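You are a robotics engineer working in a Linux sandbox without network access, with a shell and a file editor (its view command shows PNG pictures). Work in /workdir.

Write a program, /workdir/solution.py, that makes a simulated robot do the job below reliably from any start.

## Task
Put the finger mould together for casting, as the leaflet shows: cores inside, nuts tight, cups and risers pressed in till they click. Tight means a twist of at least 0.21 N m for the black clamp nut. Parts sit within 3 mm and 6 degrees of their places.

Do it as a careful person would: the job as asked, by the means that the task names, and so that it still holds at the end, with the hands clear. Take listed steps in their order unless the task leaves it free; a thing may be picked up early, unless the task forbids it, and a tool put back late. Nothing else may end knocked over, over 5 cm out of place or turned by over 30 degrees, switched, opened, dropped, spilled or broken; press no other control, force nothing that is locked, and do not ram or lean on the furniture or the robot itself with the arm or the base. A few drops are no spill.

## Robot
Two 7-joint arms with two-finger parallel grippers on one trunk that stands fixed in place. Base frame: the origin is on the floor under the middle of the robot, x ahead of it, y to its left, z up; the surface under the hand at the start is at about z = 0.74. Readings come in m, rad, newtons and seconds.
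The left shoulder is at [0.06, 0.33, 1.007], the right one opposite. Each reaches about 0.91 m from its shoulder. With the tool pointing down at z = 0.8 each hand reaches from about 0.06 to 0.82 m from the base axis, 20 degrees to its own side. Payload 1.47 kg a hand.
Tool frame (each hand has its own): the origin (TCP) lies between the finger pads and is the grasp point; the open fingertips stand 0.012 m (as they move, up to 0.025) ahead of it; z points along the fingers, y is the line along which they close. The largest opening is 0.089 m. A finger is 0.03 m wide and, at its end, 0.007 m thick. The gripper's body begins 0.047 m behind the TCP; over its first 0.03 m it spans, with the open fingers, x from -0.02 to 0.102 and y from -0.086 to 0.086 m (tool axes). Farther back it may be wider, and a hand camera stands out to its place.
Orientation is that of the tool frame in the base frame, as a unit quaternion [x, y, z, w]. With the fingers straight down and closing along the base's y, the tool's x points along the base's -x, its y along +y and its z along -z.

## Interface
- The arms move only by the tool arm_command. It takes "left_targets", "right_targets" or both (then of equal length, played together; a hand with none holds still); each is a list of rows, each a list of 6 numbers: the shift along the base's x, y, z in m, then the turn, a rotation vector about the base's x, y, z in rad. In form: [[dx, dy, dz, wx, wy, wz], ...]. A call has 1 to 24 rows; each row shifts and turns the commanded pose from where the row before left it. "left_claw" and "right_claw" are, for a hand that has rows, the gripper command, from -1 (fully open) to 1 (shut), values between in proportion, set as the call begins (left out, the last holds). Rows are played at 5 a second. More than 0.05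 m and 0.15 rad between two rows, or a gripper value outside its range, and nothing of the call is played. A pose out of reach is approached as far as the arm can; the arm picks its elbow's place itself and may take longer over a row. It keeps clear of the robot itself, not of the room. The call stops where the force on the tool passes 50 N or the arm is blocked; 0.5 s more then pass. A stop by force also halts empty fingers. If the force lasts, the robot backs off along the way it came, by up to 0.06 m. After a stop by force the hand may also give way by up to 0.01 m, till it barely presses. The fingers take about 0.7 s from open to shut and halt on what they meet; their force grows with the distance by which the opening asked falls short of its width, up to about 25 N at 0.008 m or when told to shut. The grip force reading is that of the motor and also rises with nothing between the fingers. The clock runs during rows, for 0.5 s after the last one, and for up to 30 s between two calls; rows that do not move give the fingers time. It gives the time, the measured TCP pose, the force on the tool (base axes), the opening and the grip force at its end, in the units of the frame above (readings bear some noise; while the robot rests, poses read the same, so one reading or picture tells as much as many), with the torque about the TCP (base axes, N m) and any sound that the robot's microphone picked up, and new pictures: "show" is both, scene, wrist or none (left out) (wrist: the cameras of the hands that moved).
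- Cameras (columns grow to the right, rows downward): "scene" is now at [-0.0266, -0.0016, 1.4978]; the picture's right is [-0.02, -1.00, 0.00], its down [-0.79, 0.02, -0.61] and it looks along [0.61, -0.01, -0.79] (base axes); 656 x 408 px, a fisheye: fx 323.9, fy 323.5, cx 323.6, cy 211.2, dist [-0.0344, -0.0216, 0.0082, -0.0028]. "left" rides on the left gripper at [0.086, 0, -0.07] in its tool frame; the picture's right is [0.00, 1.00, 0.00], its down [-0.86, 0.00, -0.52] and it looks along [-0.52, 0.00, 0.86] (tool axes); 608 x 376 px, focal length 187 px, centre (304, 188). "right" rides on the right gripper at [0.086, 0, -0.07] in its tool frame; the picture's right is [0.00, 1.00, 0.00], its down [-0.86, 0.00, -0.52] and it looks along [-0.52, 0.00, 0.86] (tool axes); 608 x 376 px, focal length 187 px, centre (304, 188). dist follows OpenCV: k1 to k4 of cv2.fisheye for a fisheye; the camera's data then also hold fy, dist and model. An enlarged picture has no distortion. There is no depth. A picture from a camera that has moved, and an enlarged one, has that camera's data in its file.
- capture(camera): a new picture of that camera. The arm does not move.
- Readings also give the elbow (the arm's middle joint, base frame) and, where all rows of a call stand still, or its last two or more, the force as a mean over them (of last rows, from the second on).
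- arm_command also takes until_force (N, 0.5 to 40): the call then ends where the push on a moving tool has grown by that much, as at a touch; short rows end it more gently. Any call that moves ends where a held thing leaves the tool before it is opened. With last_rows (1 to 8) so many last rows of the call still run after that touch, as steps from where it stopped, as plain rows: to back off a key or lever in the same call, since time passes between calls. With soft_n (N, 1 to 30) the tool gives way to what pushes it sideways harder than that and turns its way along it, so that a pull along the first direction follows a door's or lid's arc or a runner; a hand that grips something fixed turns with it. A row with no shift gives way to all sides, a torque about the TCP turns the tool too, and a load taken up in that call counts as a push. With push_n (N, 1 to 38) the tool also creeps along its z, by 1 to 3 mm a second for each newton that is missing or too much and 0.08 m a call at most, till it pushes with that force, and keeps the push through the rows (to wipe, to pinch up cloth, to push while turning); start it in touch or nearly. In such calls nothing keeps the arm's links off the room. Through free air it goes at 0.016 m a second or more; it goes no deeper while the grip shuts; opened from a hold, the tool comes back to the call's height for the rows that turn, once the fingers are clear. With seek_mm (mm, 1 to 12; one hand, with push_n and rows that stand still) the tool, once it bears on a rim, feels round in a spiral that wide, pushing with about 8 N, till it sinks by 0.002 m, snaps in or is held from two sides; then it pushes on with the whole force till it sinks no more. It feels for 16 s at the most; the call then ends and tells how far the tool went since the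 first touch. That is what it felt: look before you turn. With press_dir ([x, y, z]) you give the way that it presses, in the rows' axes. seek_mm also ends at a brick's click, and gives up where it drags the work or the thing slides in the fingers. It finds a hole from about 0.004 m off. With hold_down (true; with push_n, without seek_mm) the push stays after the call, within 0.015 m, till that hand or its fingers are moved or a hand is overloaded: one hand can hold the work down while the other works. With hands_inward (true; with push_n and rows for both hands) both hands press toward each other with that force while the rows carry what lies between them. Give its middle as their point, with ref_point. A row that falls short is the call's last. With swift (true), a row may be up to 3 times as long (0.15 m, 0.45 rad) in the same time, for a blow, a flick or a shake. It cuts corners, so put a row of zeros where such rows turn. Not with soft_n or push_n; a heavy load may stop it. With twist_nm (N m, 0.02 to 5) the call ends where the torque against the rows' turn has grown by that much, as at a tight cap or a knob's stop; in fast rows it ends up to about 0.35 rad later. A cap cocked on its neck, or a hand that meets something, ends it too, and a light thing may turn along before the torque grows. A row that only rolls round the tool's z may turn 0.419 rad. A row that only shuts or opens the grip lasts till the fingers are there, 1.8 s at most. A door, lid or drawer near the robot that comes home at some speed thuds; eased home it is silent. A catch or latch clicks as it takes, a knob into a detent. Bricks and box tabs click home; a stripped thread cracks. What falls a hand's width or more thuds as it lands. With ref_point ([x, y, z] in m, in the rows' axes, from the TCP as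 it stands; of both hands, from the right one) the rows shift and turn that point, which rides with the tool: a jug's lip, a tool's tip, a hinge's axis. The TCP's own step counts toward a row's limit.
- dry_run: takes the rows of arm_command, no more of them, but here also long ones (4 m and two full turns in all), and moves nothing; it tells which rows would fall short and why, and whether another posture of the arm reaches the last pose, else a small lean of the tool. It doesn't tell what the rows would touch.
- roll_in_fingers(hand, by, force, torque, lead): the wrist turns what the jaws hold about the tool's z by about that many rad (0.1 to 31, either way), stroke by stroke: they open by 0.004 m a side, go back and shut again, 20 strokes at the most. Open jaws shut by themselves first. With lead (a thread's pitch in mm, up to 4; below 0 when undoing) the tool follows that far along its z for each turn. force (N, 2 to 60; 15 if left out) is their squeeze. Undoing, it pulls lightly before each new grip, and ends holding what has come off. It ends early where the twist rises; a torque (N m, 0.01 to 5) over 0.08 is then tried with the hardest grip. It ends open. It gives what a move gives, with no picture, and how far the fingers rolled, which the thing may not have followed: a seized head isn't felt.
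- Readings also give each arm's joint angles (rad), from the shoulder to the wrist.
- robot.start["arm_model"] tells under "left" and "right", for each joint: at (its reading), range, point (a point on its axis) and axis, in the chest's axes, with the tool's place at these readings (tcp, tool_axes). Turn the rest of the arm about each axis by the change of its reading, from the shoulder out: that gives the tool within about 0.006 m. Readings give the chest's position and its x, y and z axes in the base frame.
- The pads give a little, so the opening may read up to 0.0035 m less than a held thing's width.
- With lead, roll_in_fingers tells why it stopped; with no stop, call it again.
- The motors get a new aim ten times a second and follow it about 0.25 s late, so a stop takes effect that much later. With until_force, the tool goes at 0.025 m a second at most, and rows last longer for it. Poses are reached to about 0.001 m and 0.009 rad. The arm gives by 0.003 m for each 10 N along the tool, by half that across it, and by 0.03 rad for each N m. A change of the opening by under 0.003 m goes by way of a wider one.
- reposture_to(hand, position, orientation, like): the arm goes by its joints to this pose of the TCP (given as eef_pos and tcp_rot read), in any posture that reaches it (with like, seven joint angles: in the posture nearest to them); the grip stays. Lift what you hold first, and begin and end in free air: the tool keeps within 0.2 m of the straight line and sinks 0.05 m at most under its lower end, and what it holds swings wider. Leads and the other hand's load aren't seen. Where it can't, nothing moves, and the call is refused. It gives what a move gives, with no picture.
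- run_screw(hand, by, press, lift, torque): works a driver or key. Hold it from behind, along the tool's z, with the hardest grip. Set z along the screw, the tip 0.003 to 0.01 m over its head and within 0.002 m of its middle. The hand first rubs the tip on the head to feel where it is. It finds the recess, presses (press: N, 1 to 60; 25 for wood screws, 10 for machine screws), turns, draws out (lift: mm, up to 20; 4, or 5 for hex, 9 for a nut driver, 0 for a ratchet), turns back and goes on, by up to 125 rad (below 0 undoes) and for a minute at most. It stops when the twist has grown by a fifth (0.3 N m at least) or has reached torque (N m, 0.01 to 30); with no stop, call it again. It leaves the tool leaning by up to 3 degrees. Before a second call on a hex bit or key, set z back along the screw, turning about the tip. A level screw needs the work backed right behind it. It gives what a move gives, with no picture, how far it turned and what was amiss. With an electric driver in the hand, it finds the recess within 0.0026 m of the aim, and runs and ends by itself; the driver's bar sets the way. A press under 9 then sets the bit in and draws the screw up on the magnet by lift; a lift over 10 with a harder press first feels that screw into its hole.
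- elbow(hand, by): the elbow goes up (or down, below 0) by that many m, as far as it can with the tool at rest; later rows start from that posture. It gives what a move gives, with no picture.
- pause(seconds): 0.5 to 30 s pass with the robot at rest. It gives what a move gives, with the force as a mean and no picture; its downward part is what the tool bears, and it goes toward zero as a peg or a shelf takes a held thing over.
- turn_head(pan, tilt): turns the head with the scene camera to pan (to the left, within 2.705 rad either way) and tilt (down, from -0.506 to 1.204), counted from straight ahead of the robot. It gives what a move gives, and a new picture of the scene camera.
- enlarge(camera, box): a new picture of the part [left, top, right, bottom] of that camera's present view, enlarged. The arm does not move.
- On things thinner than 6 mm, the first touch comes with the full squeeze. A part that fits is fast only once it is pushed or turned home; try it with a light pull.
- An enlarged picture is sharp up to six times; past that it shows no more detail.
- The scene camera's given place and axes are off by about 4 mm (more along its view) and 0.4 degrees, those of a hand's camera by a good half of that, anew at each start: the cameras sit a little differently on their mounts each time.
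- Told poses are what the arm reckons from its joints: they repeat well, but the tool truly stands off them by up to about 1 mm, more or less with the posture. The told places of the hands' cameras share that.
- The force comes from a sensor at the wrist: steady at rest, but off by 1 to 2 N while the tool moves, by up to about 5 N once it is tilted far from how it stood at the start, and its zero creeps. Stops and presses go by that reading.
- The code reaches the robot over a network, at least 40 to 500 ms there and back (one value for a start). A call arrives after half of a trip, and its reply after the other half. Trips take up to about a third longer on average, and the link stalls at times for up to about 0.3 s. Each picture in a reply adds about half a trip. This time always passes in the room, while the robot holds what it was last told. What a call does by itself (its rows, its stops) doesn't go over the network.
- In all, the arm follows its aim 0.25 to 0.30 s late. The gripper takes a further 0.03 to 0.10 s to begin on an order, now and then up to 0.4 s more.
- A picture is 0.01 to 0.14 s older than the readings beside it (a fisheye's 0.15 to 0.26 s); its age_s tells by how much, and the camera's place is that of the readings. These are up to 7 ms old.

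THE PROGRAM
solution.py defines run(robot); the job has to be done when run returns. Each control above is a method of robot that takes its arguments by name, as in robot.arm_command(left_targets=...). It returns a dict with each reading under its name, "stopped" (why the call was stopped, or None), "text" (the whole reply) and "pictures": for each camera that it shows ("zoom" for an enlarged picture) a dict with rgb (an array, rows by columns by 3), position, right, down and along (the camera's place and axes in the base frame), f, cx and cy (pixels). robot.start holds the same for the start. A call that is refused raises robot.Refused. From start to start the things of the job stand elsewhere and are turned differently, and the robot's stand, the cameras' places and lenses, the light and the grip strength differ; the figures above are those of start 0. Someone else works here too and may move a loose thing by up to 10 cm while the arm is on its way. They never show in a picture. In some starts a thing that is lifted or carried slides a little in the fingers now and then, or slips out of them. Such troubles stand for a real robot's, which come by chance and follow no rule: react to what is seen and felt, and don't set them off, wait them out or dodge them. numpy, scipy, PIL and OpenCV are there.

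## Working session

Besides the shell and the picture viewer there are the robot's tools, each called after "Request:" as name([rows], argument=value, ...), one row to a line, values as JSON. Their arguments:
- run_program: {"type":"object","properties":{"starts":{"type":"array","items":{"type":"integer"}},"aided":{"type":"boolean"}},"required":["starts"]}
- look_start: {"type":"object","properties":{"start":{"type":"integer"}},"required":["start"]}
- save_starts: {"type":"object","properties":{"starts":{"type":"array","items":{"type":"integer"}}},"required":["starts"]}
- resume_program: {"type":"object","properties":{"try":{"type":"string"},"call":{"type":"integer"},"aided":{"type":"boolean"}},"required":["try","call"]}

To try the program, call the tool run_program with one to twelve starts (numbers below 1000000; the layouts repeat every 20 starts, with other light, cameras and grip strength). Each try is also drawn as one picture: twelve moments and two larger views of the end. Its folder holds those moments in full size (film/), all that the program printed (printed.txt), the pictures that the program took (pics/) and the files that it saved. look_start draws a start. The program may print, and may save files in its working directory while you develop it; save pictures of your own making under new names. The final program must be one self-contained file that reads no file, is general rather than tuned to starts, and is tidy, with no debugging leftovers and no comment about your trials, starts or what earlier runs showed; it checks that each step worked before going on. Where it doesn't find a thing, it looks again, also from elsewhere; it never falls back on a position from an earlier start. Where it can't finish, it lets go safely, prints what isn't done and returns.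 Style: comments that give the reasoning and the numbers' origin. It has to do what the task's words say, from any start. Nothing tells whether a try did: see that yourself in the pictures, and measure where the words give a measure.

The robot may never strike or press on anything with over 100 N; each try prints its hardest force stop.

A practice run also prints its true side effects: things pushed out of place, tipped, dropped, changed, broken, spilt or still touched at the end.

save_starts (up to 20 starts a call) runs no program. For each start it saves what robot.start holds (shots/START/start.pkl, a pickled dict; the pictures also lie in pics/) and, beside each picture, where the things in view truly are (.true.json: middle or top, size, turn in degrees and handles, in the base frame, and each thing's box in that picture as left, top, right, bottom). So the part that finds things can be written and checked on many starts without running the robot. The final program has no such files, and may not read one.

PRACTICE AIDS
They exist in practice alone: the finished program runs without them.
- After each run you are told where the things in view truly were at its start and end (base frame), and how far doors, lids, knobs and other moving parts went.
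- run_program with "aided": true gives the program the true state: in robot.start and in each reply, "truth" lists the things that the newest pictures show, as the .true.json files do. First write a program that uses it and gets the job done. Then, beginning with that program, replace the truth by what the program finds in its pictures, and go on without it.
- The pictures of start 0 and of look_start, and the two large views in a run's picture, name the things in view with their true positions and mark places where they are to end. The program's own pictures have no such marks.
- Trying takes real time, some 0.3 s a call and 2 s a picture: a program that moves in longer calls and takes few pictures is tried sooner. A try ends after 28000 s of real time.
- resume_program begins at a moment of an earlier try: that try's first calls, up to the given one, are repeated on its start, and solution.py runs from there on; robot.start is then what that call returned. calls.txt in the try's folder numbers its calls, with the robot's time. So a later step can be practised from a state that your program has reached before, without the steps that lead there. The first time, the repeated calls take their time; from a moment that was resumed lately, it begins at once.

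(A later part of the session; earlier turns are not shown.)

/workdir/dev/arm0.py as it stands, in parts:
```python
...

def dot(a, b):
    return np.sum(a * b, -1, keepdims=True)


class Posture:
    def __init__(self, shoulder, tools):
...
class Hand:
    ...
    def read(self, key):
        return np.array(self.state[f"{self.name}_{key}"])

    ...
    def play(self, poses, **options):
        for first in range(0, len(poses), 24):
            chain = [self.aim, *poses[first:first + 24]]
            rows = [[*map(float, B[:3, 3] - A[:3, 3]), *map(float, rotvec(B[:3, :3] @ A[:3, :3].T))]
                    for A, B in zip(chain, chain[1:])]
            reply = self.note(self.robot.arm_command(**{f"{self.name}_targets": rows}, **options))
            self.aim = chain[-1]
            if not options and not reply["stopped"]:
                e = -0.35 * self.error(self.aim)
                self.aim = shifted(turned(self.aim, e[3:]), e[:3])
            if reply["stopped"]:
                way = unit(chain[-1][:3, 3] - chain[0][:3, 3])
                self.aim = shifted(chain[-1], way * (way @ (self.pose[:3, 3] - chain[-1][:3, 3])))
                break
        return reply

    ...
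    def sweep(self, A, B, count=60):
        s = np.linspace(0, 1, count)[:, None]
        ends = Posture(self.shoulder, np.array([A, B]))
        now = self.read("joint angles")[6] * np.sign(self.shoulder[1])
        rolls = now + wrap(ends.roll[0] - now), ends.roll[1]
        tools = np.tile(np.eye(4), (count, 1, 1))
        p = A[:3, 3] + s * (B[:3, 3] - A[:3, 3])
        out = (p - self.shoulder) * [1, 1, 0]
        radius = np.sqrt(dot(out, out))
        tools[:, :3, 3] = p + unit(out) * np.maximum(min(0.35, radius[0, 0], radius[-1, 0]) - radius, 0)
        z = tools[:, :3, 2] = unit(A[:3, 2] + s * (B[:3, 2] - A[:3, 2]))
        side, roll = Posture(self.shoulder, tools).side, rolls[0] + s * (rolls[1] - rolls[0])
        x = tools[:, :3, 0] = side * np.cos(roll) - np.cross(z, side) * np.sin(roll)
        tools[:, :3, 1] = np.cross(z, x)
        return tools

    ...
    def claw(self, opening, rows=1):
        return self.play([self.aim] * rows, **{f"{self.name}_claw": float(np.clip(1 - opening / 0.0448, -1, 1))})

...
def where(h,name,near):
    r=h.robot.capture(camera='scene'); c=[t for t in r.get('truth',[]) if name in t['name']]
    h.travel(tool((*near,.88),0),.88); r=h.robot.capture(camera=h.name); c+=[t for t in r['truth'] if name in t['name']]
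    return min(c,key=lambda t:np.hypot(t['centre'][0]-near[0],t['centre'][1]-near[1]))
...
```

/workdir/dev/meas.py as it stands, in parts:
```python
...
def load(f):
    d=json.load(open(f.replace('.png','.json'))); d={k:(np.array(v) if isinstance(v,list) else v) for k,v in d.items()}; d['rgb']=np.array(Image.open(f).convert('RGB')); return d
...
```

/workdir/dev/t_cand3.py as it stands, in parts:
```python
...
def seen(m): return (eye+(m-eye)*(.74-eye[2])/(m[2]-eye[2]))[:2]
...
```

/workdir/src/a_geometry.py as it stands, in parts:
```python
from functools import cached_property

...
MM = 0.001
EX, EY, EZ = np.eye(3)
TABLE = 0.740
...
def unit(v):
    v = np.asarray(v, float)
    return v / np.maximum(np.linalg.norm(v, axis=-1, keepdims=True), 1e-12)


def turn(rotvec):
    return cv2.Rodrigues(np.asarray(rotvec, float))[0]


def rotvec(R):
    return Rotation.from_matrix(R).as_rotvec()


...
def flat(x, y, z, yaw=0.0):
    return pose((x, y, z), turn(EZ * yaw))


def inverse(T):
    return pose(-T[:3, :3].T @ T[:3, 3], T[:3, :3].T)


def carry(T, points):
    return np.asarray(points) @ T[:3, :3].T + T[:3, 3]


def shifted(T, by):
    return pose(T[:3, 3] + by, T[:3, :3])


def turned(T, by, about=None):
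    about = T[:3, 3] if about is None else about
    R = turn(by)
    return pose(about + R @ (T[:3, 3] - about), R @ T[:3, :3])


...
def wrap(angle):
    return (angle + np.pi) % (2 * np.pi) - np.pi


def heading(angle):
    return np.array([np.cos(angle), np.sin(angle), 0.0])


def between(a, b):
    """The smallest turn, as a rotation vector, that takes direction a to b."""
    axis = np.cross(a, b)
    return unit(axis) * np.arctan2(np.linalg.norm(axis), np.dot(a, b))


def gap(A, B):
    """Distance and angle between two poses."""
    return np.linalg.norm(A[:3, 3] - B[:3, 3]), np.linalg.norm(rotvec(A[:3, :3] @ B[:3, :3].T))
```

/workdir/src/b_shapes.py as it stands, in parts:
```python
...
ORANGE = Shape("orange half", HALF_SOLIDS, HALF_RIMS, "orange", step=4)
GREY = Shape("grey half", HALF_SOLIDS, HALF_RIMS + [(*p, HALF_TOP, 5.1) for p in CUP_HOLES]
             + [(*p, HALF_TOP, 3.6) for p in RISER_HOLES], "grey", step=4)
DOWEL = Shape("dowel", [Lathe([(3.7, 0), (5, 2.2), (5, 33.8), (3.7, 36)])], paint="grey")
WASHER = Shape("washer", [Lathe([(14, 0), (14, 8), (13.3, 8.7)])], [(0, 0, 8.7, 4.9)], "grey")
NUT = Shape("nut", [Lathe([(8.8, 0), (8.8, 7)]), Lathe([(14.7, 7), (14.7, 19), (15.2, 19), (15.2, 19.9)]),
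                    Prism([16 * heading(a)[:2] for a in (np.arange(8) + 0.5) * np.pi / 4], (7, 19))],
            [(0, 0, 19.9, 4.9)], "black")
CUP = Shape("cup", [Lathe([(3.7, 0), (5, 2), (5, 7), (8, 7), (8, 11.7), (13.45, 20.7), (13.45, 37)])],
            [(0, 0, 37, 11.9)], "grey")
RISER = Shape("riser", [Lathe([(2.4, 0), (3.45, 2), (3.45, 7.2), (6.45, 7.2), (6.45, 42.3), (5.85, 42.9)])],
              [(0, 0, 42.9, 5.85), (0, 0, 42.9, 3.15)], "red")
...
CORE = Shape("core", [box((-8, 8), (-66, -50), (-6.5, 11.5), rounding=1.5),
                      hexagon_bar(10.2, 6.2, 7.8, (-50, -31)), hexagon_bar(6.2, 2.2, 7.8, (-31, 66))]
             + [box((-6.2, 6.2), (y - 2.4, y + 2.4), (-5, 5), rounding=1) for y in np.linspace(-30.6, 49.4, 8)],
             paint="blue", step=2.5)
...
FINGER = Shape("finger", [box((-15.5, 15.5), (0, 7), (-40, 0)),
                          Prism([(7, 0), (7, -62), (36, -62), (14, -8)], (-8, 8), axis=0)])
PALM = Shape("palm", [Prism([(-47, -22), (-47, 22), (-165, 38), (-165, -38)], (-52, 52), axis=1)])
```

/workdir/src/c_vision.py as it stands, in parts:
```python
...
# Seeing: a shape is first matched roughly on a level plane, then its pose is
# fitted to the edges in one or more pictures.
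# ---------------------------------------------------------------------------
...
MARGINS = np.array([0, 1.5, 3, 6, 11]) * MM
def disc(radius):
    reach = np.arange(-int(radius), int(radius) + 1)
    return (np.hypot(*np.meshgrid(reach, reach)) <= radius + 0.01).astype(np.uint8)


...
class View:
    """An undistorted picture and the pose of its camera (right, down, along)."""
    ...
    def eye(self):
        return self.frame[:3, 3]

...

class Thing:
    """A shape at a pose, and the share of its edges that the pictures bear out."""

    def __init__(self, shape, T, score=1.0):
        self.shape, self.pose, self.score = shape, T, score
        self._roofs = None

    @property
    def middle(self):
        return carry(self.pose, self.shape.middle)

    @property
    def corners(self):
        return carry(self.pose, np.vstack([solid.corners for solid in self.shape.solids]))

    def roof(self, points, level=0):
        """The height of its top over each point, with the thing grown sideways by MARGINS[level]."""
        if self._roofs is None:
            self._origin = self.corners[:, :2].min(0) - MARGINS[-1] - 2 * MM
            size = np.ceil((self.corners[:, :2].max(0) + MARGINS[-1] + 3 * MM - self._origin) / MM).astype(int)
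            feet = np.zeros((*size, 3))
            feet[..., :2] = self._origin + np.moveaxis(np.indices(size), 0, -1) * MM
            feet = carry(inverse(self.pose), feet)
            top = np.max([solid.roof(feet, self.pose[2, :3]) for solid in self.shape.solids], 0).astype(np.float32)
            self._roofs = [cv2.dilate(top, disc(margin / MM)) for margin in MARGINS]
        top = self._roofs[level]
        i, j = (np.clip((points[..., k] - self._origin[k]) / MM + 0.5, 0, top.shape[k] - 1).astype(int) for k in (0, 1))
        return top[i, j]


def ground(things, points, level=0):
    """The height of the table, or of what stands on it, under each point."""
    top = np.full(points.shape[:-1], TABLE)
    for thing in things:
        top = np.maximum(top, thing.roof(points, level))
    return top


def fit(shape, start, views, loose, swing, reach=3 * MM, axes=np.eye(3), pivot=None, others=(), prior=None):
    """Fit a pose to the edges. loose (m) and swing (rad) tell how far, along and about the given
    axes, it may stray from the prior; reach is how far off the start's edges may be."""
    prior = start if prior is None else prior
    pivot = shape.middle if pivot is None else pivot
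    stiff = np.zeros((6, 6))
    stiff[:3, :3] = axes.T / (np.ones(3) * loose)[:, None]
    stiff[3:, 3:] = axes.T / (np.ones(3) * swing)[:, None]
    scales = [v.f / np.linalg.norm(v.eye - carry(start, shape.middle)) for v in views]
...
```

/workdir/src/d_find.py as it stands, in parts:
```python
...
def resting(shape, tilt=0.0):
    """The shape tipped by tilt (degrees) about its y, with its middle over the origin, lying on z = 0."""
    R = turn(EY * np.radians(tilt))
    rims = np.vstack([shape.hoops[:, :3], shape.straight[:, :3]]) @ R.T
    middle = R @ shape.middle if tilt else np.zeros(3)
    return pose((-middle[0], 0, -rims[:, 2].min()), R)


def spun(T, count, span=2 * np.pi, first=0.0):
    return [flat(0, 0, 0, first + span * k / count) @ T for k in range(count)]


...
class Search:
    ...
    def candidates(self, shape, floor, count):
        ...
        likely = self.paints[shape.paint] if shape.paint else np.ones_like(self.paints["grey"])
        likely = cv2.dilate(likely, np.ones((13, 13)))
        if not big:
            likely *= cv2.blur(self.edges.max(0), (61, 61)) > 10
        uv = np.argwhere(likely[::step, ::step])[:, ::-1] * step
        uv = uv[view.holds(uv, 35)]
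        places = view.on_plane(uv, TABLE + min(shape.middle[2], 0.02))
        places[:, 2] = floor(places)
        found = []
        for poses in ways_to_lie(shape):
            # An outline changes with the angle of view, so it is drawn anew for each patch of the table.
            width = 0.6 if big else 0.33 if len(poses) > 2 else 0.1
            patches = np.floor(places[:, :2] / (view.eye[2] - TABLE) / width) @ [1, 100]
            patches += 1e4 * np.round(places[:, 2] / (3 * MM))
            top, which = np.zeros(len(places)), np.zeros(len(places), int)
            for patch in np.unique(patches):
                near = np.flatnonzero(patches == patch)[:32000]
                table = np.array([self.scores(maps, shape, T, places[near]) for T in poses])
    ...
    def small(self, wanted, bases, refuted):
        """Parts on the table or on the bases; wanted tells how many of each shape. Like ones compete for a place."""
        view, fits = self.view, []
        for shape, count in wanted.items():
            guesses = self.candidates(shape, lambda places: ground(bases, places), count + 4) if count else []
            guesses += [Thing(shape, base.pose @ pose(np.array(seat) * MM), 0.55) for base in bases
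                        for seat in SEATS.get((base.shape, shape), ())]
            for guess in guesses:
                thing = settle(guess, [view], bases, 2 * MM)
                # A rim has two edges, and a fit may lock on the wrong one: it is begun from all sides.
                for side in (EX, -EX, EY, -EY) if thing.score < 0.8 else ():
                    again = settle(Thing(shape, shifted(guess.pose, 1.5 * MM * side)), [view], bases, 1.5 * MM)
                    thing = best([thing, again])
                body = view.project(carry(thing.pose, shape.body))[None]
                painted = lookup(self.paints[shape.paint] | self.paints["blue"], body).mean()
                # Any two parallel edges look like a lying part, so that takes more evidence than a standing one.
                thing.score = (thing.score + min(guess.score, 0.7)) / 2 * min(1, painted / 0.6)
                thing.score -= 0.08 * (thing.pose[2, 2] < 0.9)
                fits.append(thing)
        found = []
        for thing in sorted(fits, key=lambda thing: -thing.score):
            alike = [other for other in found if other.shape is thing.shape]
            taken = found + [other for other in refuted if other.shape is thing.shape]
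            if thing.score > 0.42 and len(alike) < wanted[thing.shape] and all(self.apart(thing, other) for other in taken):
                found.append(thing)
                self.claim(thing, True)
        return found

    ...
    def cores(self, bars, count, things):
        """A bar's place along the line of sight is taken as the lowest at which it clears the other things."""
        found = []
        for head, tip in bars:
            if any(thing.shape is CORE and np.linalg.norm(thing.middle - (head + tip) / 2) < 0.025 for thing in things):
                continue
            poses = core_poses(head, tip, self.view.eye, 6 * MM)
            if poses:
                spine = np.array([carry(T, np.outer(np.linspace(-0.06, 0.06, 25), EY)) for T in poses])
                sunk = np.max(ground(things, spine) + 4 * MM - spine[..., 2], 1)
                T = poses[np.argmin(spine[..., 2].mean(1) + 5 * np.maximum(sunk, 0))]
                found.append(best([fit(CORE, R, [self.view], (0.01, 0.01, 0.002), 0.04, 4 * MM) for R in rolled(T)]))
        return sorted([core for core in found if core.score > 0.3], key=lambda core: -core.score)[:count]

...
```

```bash
cd /workdir; python3 - <<'E'
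s=open('src/c_vision.py').read()
a=s.index('class Thing:'); b=s.index('def fit(shape')
s=s[:a]+'''class Thing:
    """A shape at a pose, and the share of its edges that the pictures bear out. As long as it has only
    been seen from afar, eye tells from where: its place is least sure along that line."""

    def __init__(self, shape, T, score=1.0, eye=None):
        self.shape, self.pose, self.score, self.eye = shape, T, score, eye

    @property
    def middle(self):
        return carry(self.pose, self.shape.middle)

    @property
    def corners(self):
        return carry(self.pose, np.vstack([solid.corners for solid in self.shape.solids]))

    @property
    def skin(self):
        return carry(self.pose, self.shape.skin)

    @cached_property
    def roofs(self):
        """The first cell of a 1 mm grid, and the heights of its top on that grid for each of the MARGINS."""
        def cells(points, spare):
            return (np.round(points[:, :2].min(0) / MM - spare).astype(int), np.round(points[:, :2].max(0) / MM + spare).astype(int))

        first, last = cells(self.corners, MARGINS[-1] / MM + 3)
        top = np.zeros(last - first, np.float32)
        for solid in self.shape.solids:
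            low, high = cells(carry(self.pose, solid.corners), 2)
            feet = np.moveaxis(np.mgrid[low[0]:high[0], low[1]:high[1], :1][..., 0], 0, -1) * MM
            patch = top[tuple(map(slice, low - first, high - first))]
            patch[:] = np.maximum(patch, solid.roof(carry(inverse(self.pose), feet), self.pose[2, :3]))
        return first, [cv2.dilate(top, disc(margin / MM)) for margin in MARGINS]


class Terrain:
    """The height of the table and of what stands on it, as a map with 1 mm cells."""
    FIRST, SIZE = np.array([0, -800]), np.array([1000, 1700])

    def __init__(self, things):
        self.things, self.maps = things, {}

    def map(self, level):
        if level not in self.maps:
            self.maps[level] = np.full(self.SIZE, TABLE, np.float32)
            for first, roofs in (thing.roofs for thing in self.things):
                first = first - self.FIRST
                low, high = np.clip([first, first + roofs[level].shape], 0, self.SIZE)
                if np.all(high > low):
                    patch = self.maps[level][tuple(map(slice, low, high))]
                    patch[:] = np.maximum(patch, roofs[level][tuple(map(slice, low - first, high - first))])
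        return self.maps[level]

    def under(self, points, level=0):
        """The height under each point, with all things grown sideways by MARGINS[level]."""
        i, j = (np.clip(points[..., k] / MM + 0.5 - self.FIRST[k], 0, self.SIZE[k] - 1).astype(int) for k in (0, 1))
        return self.map(level)[i, j]


'''+s[b:]
open('src/c_vision.py','w').write(s)
s=open('src/d_find.py').read()
s=s.replace("lambda places: ground(bases, places)","floor").replace("        view, fits = self.view, []\n","        view, floor, fits = self.view, Terrain(bases).under, []\n")
s=s.replace("ground(things, spine)","floor(spine)").replace('''        found = []
        for head, tip in bars:''','''        found, floor = [], Terrain(things).under
        for head, tip in bars:''')
open('src/d_find.py','w').write(s)
s=open('src/a_geometry.py').read()
s=s.replace('''def carry(T, points):
    return np.asarray(points) @ T[:3, :3].T + T[:3, 3]
''','''def carry(T, points):
    return np.asarray(points) @ T[:3, :3].T + T[:3, 3]


def carry_each(poses, points):
    return points @ np.swapaxes(poses[:, :3, :3], 1, 2) + poses[:, None, :3, 3]
''').replace('''def turn(rotvec):''','''def dot(a, b):
    return np.sum(a * b, -1, keepdims=True)


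def turn(rotvec):''').replace('''def between(a, b):''','''def slid(T, point, eye, rise):
    """T moved along the eye's line of sight to point, until it stands higher by rise."""
    return shifted(T, (point - eye) * rise / (point[2] - eye[2]))


def between(a, b):''').replace("from functools import cached_property","from functools import cached_property, lru_cache\nfrom itertools import permutations, product")
open('src/a_geometry.py','w').write(s)
E
cat > src/e_arm.py <<'E'


# ---------------------------------------------------------------------------
# The arms.
# ---------------------------------------------------------------------------

DOWN = np.diag([-1.0, 1.0, -1.0])
OPEN = 0.0888
SHOULDERS = {"left": np.array([0.06, 0.33, 1.007]), "right": np.array([0.06, -0.33, 1.007])}
# Link sizes, from the joint axes in robot.start["arm_model"].
UPPER_ARM, FOREARM, FOREARM_KINK, WRIST_BACK, WRIST_SIDE = 0.2977, 0.3512, 0.2225, 0.2468, 0.076
# The force reading wanders by 1 to 2 N each way in a move, so 5 N is the lightest sure touch.
TOUCH = 5


class Mishap(Exception):
    """A step didn't go as meant. It is tried again from what is then seen."""


def ahead(opening):
    """How far the fingertips stand ahead of the TCP: the fingers swing on links."""
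    return np.interp(opening, [0, 0.011, 0.027, 0.044, 0.067, 0.089], [0.0245, 0.0251, 0.0251, 0.0239, 0.0197, 0.0124])


def upright(p, yaw):
    """A tool pose with the fingers straight down and the camera on the side given by yaw."""
    return pose(p, turn(EZ * (yaw + np.pi)) @ DOWN)


@lru_cache(None)
def gripper(shut, opened):
    """Points on the gripper (tool frame) as it goes between two openings, and the room to leave under each."""
    def strip(a, b, xs, room, step):
        line = np.linspace(a, b, int(np.linalg.norm(np.subtract(b, a)) / step) + 2)
        return [(x, side * y, z, room) for y, z in line for x in xs for side in (1, -1)]

    w, tip = opened / 2 / MM, ahead(shut) / MM
    rows = strip((shut / 2 / MM, tip), (w + 7, tip), np.linspace(-15.5, 15.5, 7), 0.7, 4)
    for y in (w, w + 7):
        rows += strip((y, tip - 3), (y, tip - 40), (-15.5, 15.5), 0.7, 6)
    rows += strip((w + 13.5, tip - 8.5), (w + 34, tip - 60), (-8, 8), 1.5, 6)
    rows += strip((w + 34, tip - 60), (54 + 0.72 * w, -41 - 0.44 * w), (-12, 12), 4, 6)
    rows += strip((0, -47), (51, -47), (-20, 0, 18, 37), 5, 12) + strip((0, -62), (17, -62), (55, 70, 89, 108), 5, 12)
    rows += strip((51, -47), (51, -165), (-24, 38), 8, 20) + strip((0, -105), (17, -105), (108,), 5, 12)
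    # The wrist stands out to a side that changes with the posture, so it counts as a disc.
    rows += [(*115 * heading(a)[:2], -250, 15) for a in np.arange(24) * np.pi / 12]
    rows = np.array(rows) * MM
    return rows[:, :3], rows[:, 3]


class Jaws:
    """The edges of the fully open fingers that their own camera sees. They tell how it sits on its mount."""
    LINES = np.array([[(-11, 44.4, 10.45), (12, 44.4, 10.45)], [(-14.86, 44.4, 8), (-14.86, 44.4, -22)],
                      [(15.25, 51.4, 9), (15.25, 51.4, -4)], [(13, 47.5, 12.15), (13, 50.3, 12.15)],
                      [(7, 58.47, 1), (7, 58.47, -20)]]) * MM

    def __init__(self):
        ends = np.vstack([self.LINES, self.LINES * [1, -1, 1]])
        self.points = np.vstack([np.linspace(a, b, 12) for a, b in ends])
        self.tangents = np.repeat(unit(ends[:, 1] - ends[:, 0]), 12, 0)
        self.middle, self.radius = self.points.mean(0), 0.05

    def outline(self, eye):
        return self.points, self.tangents, np.ones(len(self.points))


class Posture:
    """How an arm with its elbow at the top holds each of some tool poses."""

    def __init__(self, shoulder, tools):
        p, x, z = tools[..., :3, 3], tools[..., :3, 0], tools[..., :3, 2]
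        forearm = unit((p - shoulder) * [1, 1, 0])
        for _ in range(10):
            self.side = unit(forearm - z * dot(forearm, z))
            span = p - WRIST_BACK * z - WRIST_SIDE * self.side - shoulder
            length, self.out = np.sqrt(dot(span, span)), unit(span * [1, 1, 0])
            fold = np.arccos(np.clip((length ** 2 + FOREARM ** 2 - UPPER_ARM ** 2) / (2 * length * FOREARM), -1, 1))
            pitch = np.arcsin(span[..., 2:] / length) - fold - FOREARM_KINK
            forearm = self.out * np.cos(pitch) + EZ * np.sin(pitch)
        under = self.out * np.sin(pitch) - EZ * np.cos(pitch)
        self.span = length[..., 0]
        self.swivel = np.arctan2(dot(z, np.cross(forearm, under)), dot(z, under))[..., 0]
        self.bend = np.arccos(np.clip(dot(forearm, z), -1, 1))[..., 0]
        self.roll = -np.arctan2(dot(np.cross(self.side, x), z), dot(self.side, x))[..., 0]

    @property
    def strain(self):
        """A cost that grows toward the stretched arm (0.649 m), the last joint's ends and the straight wrist."""
        roll, swivel = np.abs(self.roll), np.abs(self.swivel)
        cost = (40 * np.maximum(self.span - 0.6, 0) + 30 * np.maximum(0.3 - self.span, 0) + 0.1 * roll
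                + 1.5 * np.maximum(roll - 1.8, 0) + 4 * np.maximum(0.6 - self.bend, 0) + 2 * np.maximum(swivel - 1.2, 0))
        return np.where((self.span < 0.64) & (self.span > 0.19) & (roll < 2.6) & (self.bend > 0.35) & (swivel < 1.9), cost, np.inf)


def blend(A, B, share):
    return shifted(turned(A, share * rotvec(B[:3, :3] @ A[:3, :3].T)), share * (B[:3, 3] - A[:3, 3]))


def steps(A, B, step):
    """Even rows from A to B."""
    count = int(np.ceil(max(gap(A, B)[0] / step, gap(A, B)[1] / 0.1, 0.5)))
    return [blend(A, B, (k + 1) / count) for k in range(count)]


def paced(way):
    """Rows along a way, at nine tenths of the longest row allowed, with a soft start and end."""
    effort = np.r_[0, np.cumsum([max(d / 0.045, a / 0.135, 1e-9) for d, a in map(gap, way, way[1:])])]
    if effort[-1] < 0.15:
        return [way[-1]]
    count = int(np.ceil(effort[-1])) + 2
    speed = np.minimum(3, np.minimum(np.arange(1, count + 1), np.arange(count, 0, -1)))
    speed = speed if effort[-1] * speed.max() < speed.sum() else np.r_[speed[:2], 3, speed[2:]]
    marks = np.interp(np.cumsum(speed) / speed.sum() * effort[-1], effort, np.arange(len(way)))
    return [blend(way[min(int(k), len(way) - 2)], way[min(int(k) + 1, len(way) - 1)], min(k - min(int(k), len(way) - 2), 1)) for k in marks]


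class Load:
    """What a hand holds: the part's shape, the grip that was meant, and the tool's pose G in the part's frame."""

    def __init__(self, shape, grip, G):
        self.shape, self.grip, self.G = shape, grip, G


class Hand:
    def __init__(self, robot, name, state):
        self.robot, self.name, self.state = robot, name, state
        self.shoulder, self.load = SHOULDERS[name], None
        # Rows are steps of the commanded pose, which no reading tells; it is reckoned here.
        self.aim = self.pose
        self.rest = upright((0.22, 0.72 * np.sign(self.shoulder[1]), 1.05), 0)
        # The camera in the tool frame: as the robot tells it (a running mean), and as it truly sits.
        self.told, self.sightings = inverse(self.pose) @ View(state["pictures"][name]).told, 1
        self.camera = self.told

    def read(self, key):
        return np.array(self.state[f"{self.name}_{key}"])

    @property
    def pose(self):
        return pose(self.read("eef_pos"), Rotation.from_quat(self.read("tcp_rot")).as_matrix())

    @property
    def opening(self):
        return float(self.read("opening"))

    def call(self, control, **arguments):
        reply = getattr(self.robot, control)(**arguments)
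        self.state.update(reply)
        return reply

    def rows(self, chain):
        return {f"{self.name}_targets": [[*map(float, B[:3, 3] - A[:3, 3]), *map(float, rotvec(B[:3, :3] @ A[:3, :3].T))]
                                         for A, B in zip(chain, chain[1:])]}

    def play(self, poses, opening=None, **feel):
        """Go through these poses. A stop is a mishap, unless the call is one that feels for something."""
        claw = {} if opening is None else {f"{self.name}_claw": float(np.clip(1 - 2 * opening / OPEN, -1, 1))}
        for first in range(0, len(poses), 24):
            chain = [self.aim, *poses[first:first + 24]]
            reply = self.call("arm_command", **self.rows(chain), **claw, **feel)
            self.aim, claw = chain[-1], {}
            if reply["stopped"] or "push_n" in feel:
                self.aim = self.pose
                break
            # The joints stick by up to 1 mm, at random; only a share of what is read is drift of the reckoning.
            self.aim = blend(self.aim, self.pose, 0.35 if gap(self.aim, self.pose)[0] < 4 * MM else 1)
        if self.load and self.opening < 0.55 * self.load.grip.width:
            name, self.load = self.load.shape.name, None
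            raise Mishap(f"the {name} has left the fingers")
        if reply["stopped"] and not feel:
            raise Mishap(f"the {self.name} hand was stopped: {reply['stopped']}")
        return reply

    def go(self, T, opening=None):
        self.play(paced([self.aim, T]), opening)

    def claw(self, opening):
        self.play([self.aim], opening)

    def lift(self, height):
        """Straight up; slowly over the first 12 mm, where the fingers or their load are still among things."""
        clear = shifted(self.aim, min(height, 12 * MM) * EZ)
        self.play(steps(self.aim, clear, 4 * MM) + paced([clear, shifted(self.aim, height * EZ)]))

    def sweep(self, A, B, count=60):
        """Poses from A to B that pass the shoulder at a distance and turn the last joint within its range."""
        s = np.linspace(0, 1, count)[:, None]
        rolls = Posture(self.shoulder, np.array([A, B])).roll
        if A is self.aim:
            now = self.read("joint angles")[6] * np.sign(self.shoulder[1])
            rolls[0] = now + wrap(rolls[0] - now)
        tools = np.tile(np.eye(4), (count, 1, 1))
        p = A[:3, 3] + s * (B[:3, 3] - A[:3, 3])
        out = (p - self.shoulder) * [1, 1, 0]
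        radius = np.sqrt(dot(out, out))
        tools[:, :3, 3] = p + unit(out) * np.maximum(min(0.35, radius[0, 0], radius[-1, 0]) - radius, 0)
        z = tools[:, :3, 2] = unit(A[:3, 2] + s * (B[:3, 2] - A[:3, 2]))
        side, roll = Posture(self.shoulder, tools).side, rolls[0] + s * (rolls[1] - rolls[0])
        x = tools[:, :3, 0] = side * np.cos(roll) - np.cross(z, side) * np.sin(roll)
        tools[:, :3, 1] = np.cross(z, x)
        return tools

    def lack(self, tools, terrain, clear):
        """How much higher each tool pose must be for the hand and its load to clear the terrain by that much."""
        widths = [self.load.grip.width] if self.load else [0.0, OPEN / 2, OPEN]
        points = [gripper(width, width)[0] for width in widths]
        points += [carry(inverse(self.load.G), self.load.shape.skin)] if self.load else []
        points = carry_each(tools, np.vstack(points))
        return np.max(terrain.under(points, -1) + clear - points[..., 2], 1)

    def above(self, T, height, terrain):
        """The pose over T by that height, or by as much more as clears the terrain."""
        return shifted(T, max(height, self.lack(T[None], terrain, 10 * MM)[0]) * EZ)

    def travel(self, T, terrain, opening=None):
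        """To T, 25 mm clear of all things and no higher than that needs: what slips out shouldn't fall far."""
        way = self.sweep(self.aim, T)
        need = way[:, 2, 3] + self.lack(way, terrain, 25 * MM)
        along = np.cumsum([0] + [d + 0.1 * a for d, a in map(gap, way, way[1:])])
        ramps = need - 0.6 * np.maximum(np.abs(along[:, None] - along) - 0.04, 0)
        way[:, 2, 3] = np.maximum(way[:, 2, 3], ramps.max(1))
        self.play(paced([self.aim, way[0]]) + paced(way) + paced([way[-1], T]), opening)
        for again in (True, False):
            distance, angle = gap(self.pose, T)
            if distance < 4 * MM and angle < 0.03:
                return
            if again and distance < 0.05:
                self.raise_elbow()
                self.go(T)
        raise Mishap(f"the {self.name} hand fell short of its aim")

    def park(self, terrain):
        """Out of the other hand's way, and out of the head camera's view of the table."""
        if gap(self.pose, self.rest)[0] > 0.02:
            self.travel(self.rest, terrain, None if self.load else OPEN)

    def raise_elbow(self, beyond=0.0):
        """The elbow drifts as the arm works, but poses are planned with it at the top."""
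        out = Posture(self.shoulder, self.pose).out
        if abs(np.cross(out, self.read("elbow") - self.shoulder)[2]) > beyond:
            self.call("elbow", hand=self.name, by=0.2)

    def reaches(self, stops):
        """Whether the arm itself says that it can go through these poses."""
        chain = [self.aim]
        for T in stops:
            chain += [T] if gap(chain[-1], T)[1] < 0.01 else list(self.sweep(chain[-1], T, 9)[1:])
        try:
            return "fall short" not in self.robot.dry_run(**self.rows(chain))["text"]
        except self.robot.Refused:
            return False

    def look(self, points, margin=8):
        """An enlarged view (six times at the most) that takes in these points."""
        q = carry(inverse(self.pose @ self.camera), points)
        half = np.array([304, 188])
        uv = half + 187 * q[:, :2] / np.maximum(q[:, 2:], 0.01)
        low, high = np.clip([uv.min(0) - margin, uv.max(0) + margin], 0, 2 * half)
        reach = half * np.clip(np.max((high - low) / half / 2), 1 / 6, 1)
        middle = np.clip((low + high) / 2, reach, 2 * half - reach)
        reply = self.call("enlarge", camera=self.name, box=[int(v) for v in (*(middle - reach), *(middle + reach))])
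        view = View(reply["pictures"]["zoom"])
        # The camera's told pose is finer than the tool's reading, so the tool's pose is taken from it.
        self.sightings += 1
        self.told = blend(self.told, inverse(self.pose) @ view.told, 1 / self.sightings)
        view.tool = view.told @ inverse(self.told)
        view.frame = view.tool @ self.camera
        tip = pose((0, self.opening / 2, ahead(self.opening)))
        view.blinds = [Thing(FINGER, view.tool @ tip), Thing(FINGER, view.tool @ flat(0, 0, 0, np.pi) @ tip), Thing(PALM, view.tool)]
        return view

    def calibrate(self):
        """Find the camera's true pose from the open fingers. Returns whether they were seen well."""
        jaws = Thing(Jaws(), self.pose)
        view = self.look(carry(self.pose, jaws.shape.points), 20)
        view.blinds, jaws.pose = [], view.tool
        for reach in (6 * MM, 2 * MM):
            jaws = fit(jaws.shape, jaws.pose, [view], 0.004, 0.006, reach, pivot=self.camera[:3, 3], prior=view.tool)
        if jaws.score > 0.7:
            self.camera = inverse(jaws.pose) @ view.frame
        return jaws.score > 0.7
E
cat > src/f_plan.py <<'E'


# ---------------------------------------------------------------------------
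# Planning: which hand takes a part, how, and whether it must be set down and
# taken anew on the way. Hands always come and go straight up and down.
# ---------------------------------------------------------------------------

# Room beside the part for each finger as it comes, and as it lets go.
SLACK_TO_TAKE, SLACK_TO_LEAVE = 4 * MM, 3 * MM
# Beyond this the wrist comes down to the table.
MOST_TILT = np.radians(51)
# Costs: of a grasp that only keeps each of the MARGINS, and of setting a part down to take it anew.
CROWDING, REGRASP = np.array([6, 2.5, 1, 0.3, 0]), 6


class Grip:
    """A way to hold a part: the middle of the fingertips (mm), the way the fingers point and the line on which
    they close, in the part's frame. With a final grip the part can be put into the mould."""

    def __init__(self, tip, way, closing, width, cost=0.0, final=True):
        self.width, self.cost, self.final = width * MM, cost, final
        self.G = pose(np.array(tip) * MM - way * ahead(self.width), np.array([np.cross(closing, way), closing, way]).T)


def round_grips(width, table):
    """Grips across a round part. Each row has the angle between the fingers and the axis, how far the pads' one
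    corner reaches past the axis, the height of their other corner, and the cost. The pads are 31 mm wide."""
    grips = []
    for angle, past, low, cost in table:
        sine, cosine = np.sin(np.radians(angle)), np.cos(np.radians(angle))
        tip = (15.5 * abs(cosine) - past, 0, low + 15.5 * sine)
        grips += [Grip(tip, -np.array([sine, 0, cosine]), side * EY, width, cost, angle < 50) for side in (1, -1)]
    return grips


def core_grips():
    # Only the head stands out of the mould. It is best held with the camera over the core's length.
    grips = []
    for pitch, side in product(np.radians([0, 12, -12, 25, -25]), (1, -1)):
        tip = (0, -62 + 8 * np.sin(pitch), 2.5 + 5 * abs(np.sin(pitch)))
        grips.append(Grip(tip, turn(EX * pitch) @ -EZ, side * EX, 16, 1.5 * (side < 0) + 2 * abs(pitch)))
    # On its side or its back it can be moved by the head.
    for side in (1, -1):
        grips += [Grip((0, -60, 2.5), way, side * EZ, 18, 0.5, False) for way in (EX, -EX)]
        grips.append(Grip((0, -60, 2.5), EZ, side * EX, 16, 0.5, False))
    # To roll it, a corner of the head is held end to end, just short of the neck (4.9 mm from the axis).
    for angle, side in product(np.radians([45, -45, 135, -135]), (1, -1)):
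        out = turn(EY * angle) @ EZ
        grips.append(Grip(6.2 * out - 58 * EY, -out, side * EY, 16, 1 + 3 * (out[2] < 0), False))
    return grips


# Standing parts are held by their upper end, which stays out of the mould. Lying ones are held at a slant with a
# corner of the pads, so that the hand leans about as far to take them as to set them upright. Past 90 degrees
# the grips are for a part that stands on its head.
EARS = [Grip((85 * side, 0, 2), -EZ, side * EY, 38) for side in (1, -1)]
GRIPS = {
    ORANGE: EARS, GREY: EARS, CORE: core_grips(),
    DOWEL: round_grips(10, [(0, 15.5, 21, 0), (20, 21, 20, 0.3), (35, 17.4, 19, 0.6), (40, 3.9, 9, 1), (90, 3.9, 2.5, 1)]),
    WASHER: round_grips(28, [(0, 15.5, 1.5, 0), (15, 23, 1.3, 1)]),
    NUT: round_grips(29.6, [(0, 15.5, 8, 0), (20, 20, 5, 0.5), (42, 12, 1.5, 1), (90, 8, -2.5, 1), (138, 12, -2.3, 1)]),
    CUP: round_grips(26.9, [(0, 15.5, 22, 0), (20, 21, 19, 0.3), (35, 12, 14, 0.5), (68, 9, 14, 1), (135, 10, 13, 1)]),
    RISER: round_grips(12.9, [(0, 15.5, 26, 0), (20, 21, 24, 0.3), (35, 17.4, 22, 0.6), (43, 5.3, 12, 1), (90, 5.3, 10, 1),
                              (137, 5.3, 8, 2)])}
for tilted_grip in GRIPS[NUT][2:]:
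    tilted_grip.final = False  # A nut can only be spun with the tool along its axis.


def twins(shape):
    """The turns after which a part looks the same."""
    turns = spun(np.eye(4), {ORANGE: 1, GREY: 1, CORE: 1, NUT: 8}.get(shape, 24))
    ends = [np.eye(4)] + [turned(np.eye(4), EX * np.pi, shape.middle)] * (shape is DOWEL)
    return np.array([end @ T for end in ends for T in turns])


def ways_to_rest(shape):
    """Poses in which a part may be set down."""
    if shape is CORE:
        return [T for roll in (0, 90, 180, 270) for T in spun(resting(CORE, roll), 12)]
    if shape in (ORANGE, GREY):
        return spun(np.eye(4), 12)
    lying = {DOWEL: 90, RISER: 90, CUP: 68.3, NUT: 90}.get(shape)
    return [np.eye(4)] + (spun(resting(shape, lying), 12) if lying else [])


def crowding(tools, grip, slack, terrain):
    """The cost of the room that the gripper has at each of these poses; infinite where it has none."""
    points, room = gripper(grip.width, grip.width + 2 * slack)
    points = carry_each(np.float32(tools), np.float32(points))
    cost, left = np.full(len(tools), np.inf), np.arange(len(tools))
    for level in range(len(MARGINS)):
        left = left[np.all(points[left, :, 2] - room > terrain.under(points[left], level), 1)]
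        cost[left] = CROWDING[level]
    return cost


class Move:
    """A hand with a grip on a part at pose T, and the cost of all that is then still to do."""

    def __init__(self, cost, hand, grip, T, final=False):
        self.cost, self.hand, self.grip, self.T, self.final = cost, hand, grip, T, final
        self.tool = T @ grip.G


class Planner:
    """The cheapest chain of grips that takes a part to the goal; with no goal, to any free place (of those given)."""

    def __init__(self, shape, goal, terrain, spots, shunned):
        self.shape, self.goal, self.terrain, self.spots, self.shunned = shape, goal, terrain, spots, shunned
        self.grips, self.widened = GRIPS[shape], False
        # For each hand and grip: the cost from holding the part so, where it goes next, and whether that is the goal.
        size = len(SHOULDERS), len(self.grips)
        self.cost, self.next, self.final = np.full(size, np.inf), np.zeros((*size, 4, 4)), np.zeros(size, bool)
        if goal is not None:
            costs, poses = self.rate(goal[None], twins(shape), SLACK_TO_LEAVE, 2.5)
            self.cost, self.next = np.where([grip.final for grip in self.grips], costs[0], np.inf), poses[0]
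            self.final[:] = True

    def rate(self, poses, turns, slack, tilt_cost):
        """By pose, hand and grip: the least cost over the given turns of the part, and the part's pose with it."""
        poses = poses[:, None] @ turns
        costs = np.full((*poses.shape[:2], len(SHOULDERS), len(self.grips)), np.inf)
        for g, grip in enumerate(self.grips):
            tools = poses @ grip.G
            tilt = np.arccos(np.clip(-tools[..., 2, 2], -1, 1))
            # With one finger much lower than the other, the lower one meets the ground first.
            fair = (tilt < MOST_TILT) & (np.abs(tools[..., 2, 1]) < 0.47)
            tools = tools[fair]
            cost = crowding(tools, grip, slack, self.terrain) + tilt_cost * (tilt[fair] / (np.pi / 4)) ** 2
            for h, (name, shoulder) in enumerate(SHOULDERS.items()):
                total = cost + Posture(shoulder, tools).strain
                for hand, T, penalty in self.shunned:
                    near = (np.linalg.norm(tools[:, :3, 3] - T[:3, 3], axis=1) < 0.012) & (np.sum(tools[:, :3, :3] * T[:3, :3], (1, 2)) > 2.9)
                    total[near & (hand == name)] += penalty
                costs[fair, h, g] = total
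        return costs.min(1), poses[np.arange(len(poses))[:, None, None], costs.argmin(1)]

    def widen(self):
        """Add the chains that lead over free places of the table, with up to three changes of grip."""
        self.widened, shape = True, self.shape
        stops = np.array([shifted(T, spot) for spot in self.spots() for T in ways_to_rest(shape)]).reshape(-1, 4, 4)
        under = self.terrain.under(carry_each(stops, shape.skin[::max(1, len(shape.skin) // 150)]), -1)
        stops = stops[np.ptp(under, axis=1) < 0.3 * MM]
        if not len(stops):
            return
        turns = twins(shape)
        take = self.rate(stops, turns, SLACK_TO_TAKE, 1.5)[0] + [grip.cost for grip in self.grips]
        # A core that is let go with a slight lean settles on its nearest face; that spares the hand some tilt.
        leans = np.array([pose(R=turn(EY * lean)) for lean in (0, 0.25, -0.25)]) if shape is CORE else turns
        put, poses = self.rate(stops, leans, SLACK_TO_LEAVE, 1.5)
        # Pegs stand on feet of 5 to 7 mm.
        put += REGRASP + 3 * (shape in (DOWEL, CUP, RISER)) * (stops[:, 2, 2, None, None] > 0.9)
        for _ in range(3):
            onward = (take + (0 if self.goal is None else self.cost)).min((1, 2))
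            total = put + onward[:, None, None]
            better = total.min(0) < self.cost
            self.next[better] = np.take_along_axis(poses, total.argmin(0)[None, ..., None, None], 0)[0][better]
            self.cost[better], self.final[better] = total.min(0)[better], False

    def take(self, T, bias=0.0):
        """How to take the part at T; bias (m per unit of cost) is how much a tool pose near (hand, pose) is preferred."""
        costs, poses = self.rate(T[None], twins(self.shape), SLACK_TO_TAKE, 1.5)
        costs = costs[0] + [grip.cost for grip in self.grips]
        if not self.widened and (costs + self.cost).min() > REGRASP + costs.min():
            self.widen()
        h, g = np.unravel_index((costs + self.cost).argmin(), costs.shape)
        return Move((costs + self.cost)[h, g], list(SHOULDERS)[h], self.grips[g], poses[0, h, g])

    def put(self, hand, grip):
        """Where a part that is held so should go."""
        h, g = list(SHOULDERS).index(hand), self.grips.index(grip)
        if not self.widened and self.cost[h, g] > REGRASP:
            self.widen()
        return Move(self.cost[h, g], hand, grip, self.next[h, g], self.final[h, g])
E
```

```text
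(no output)
```

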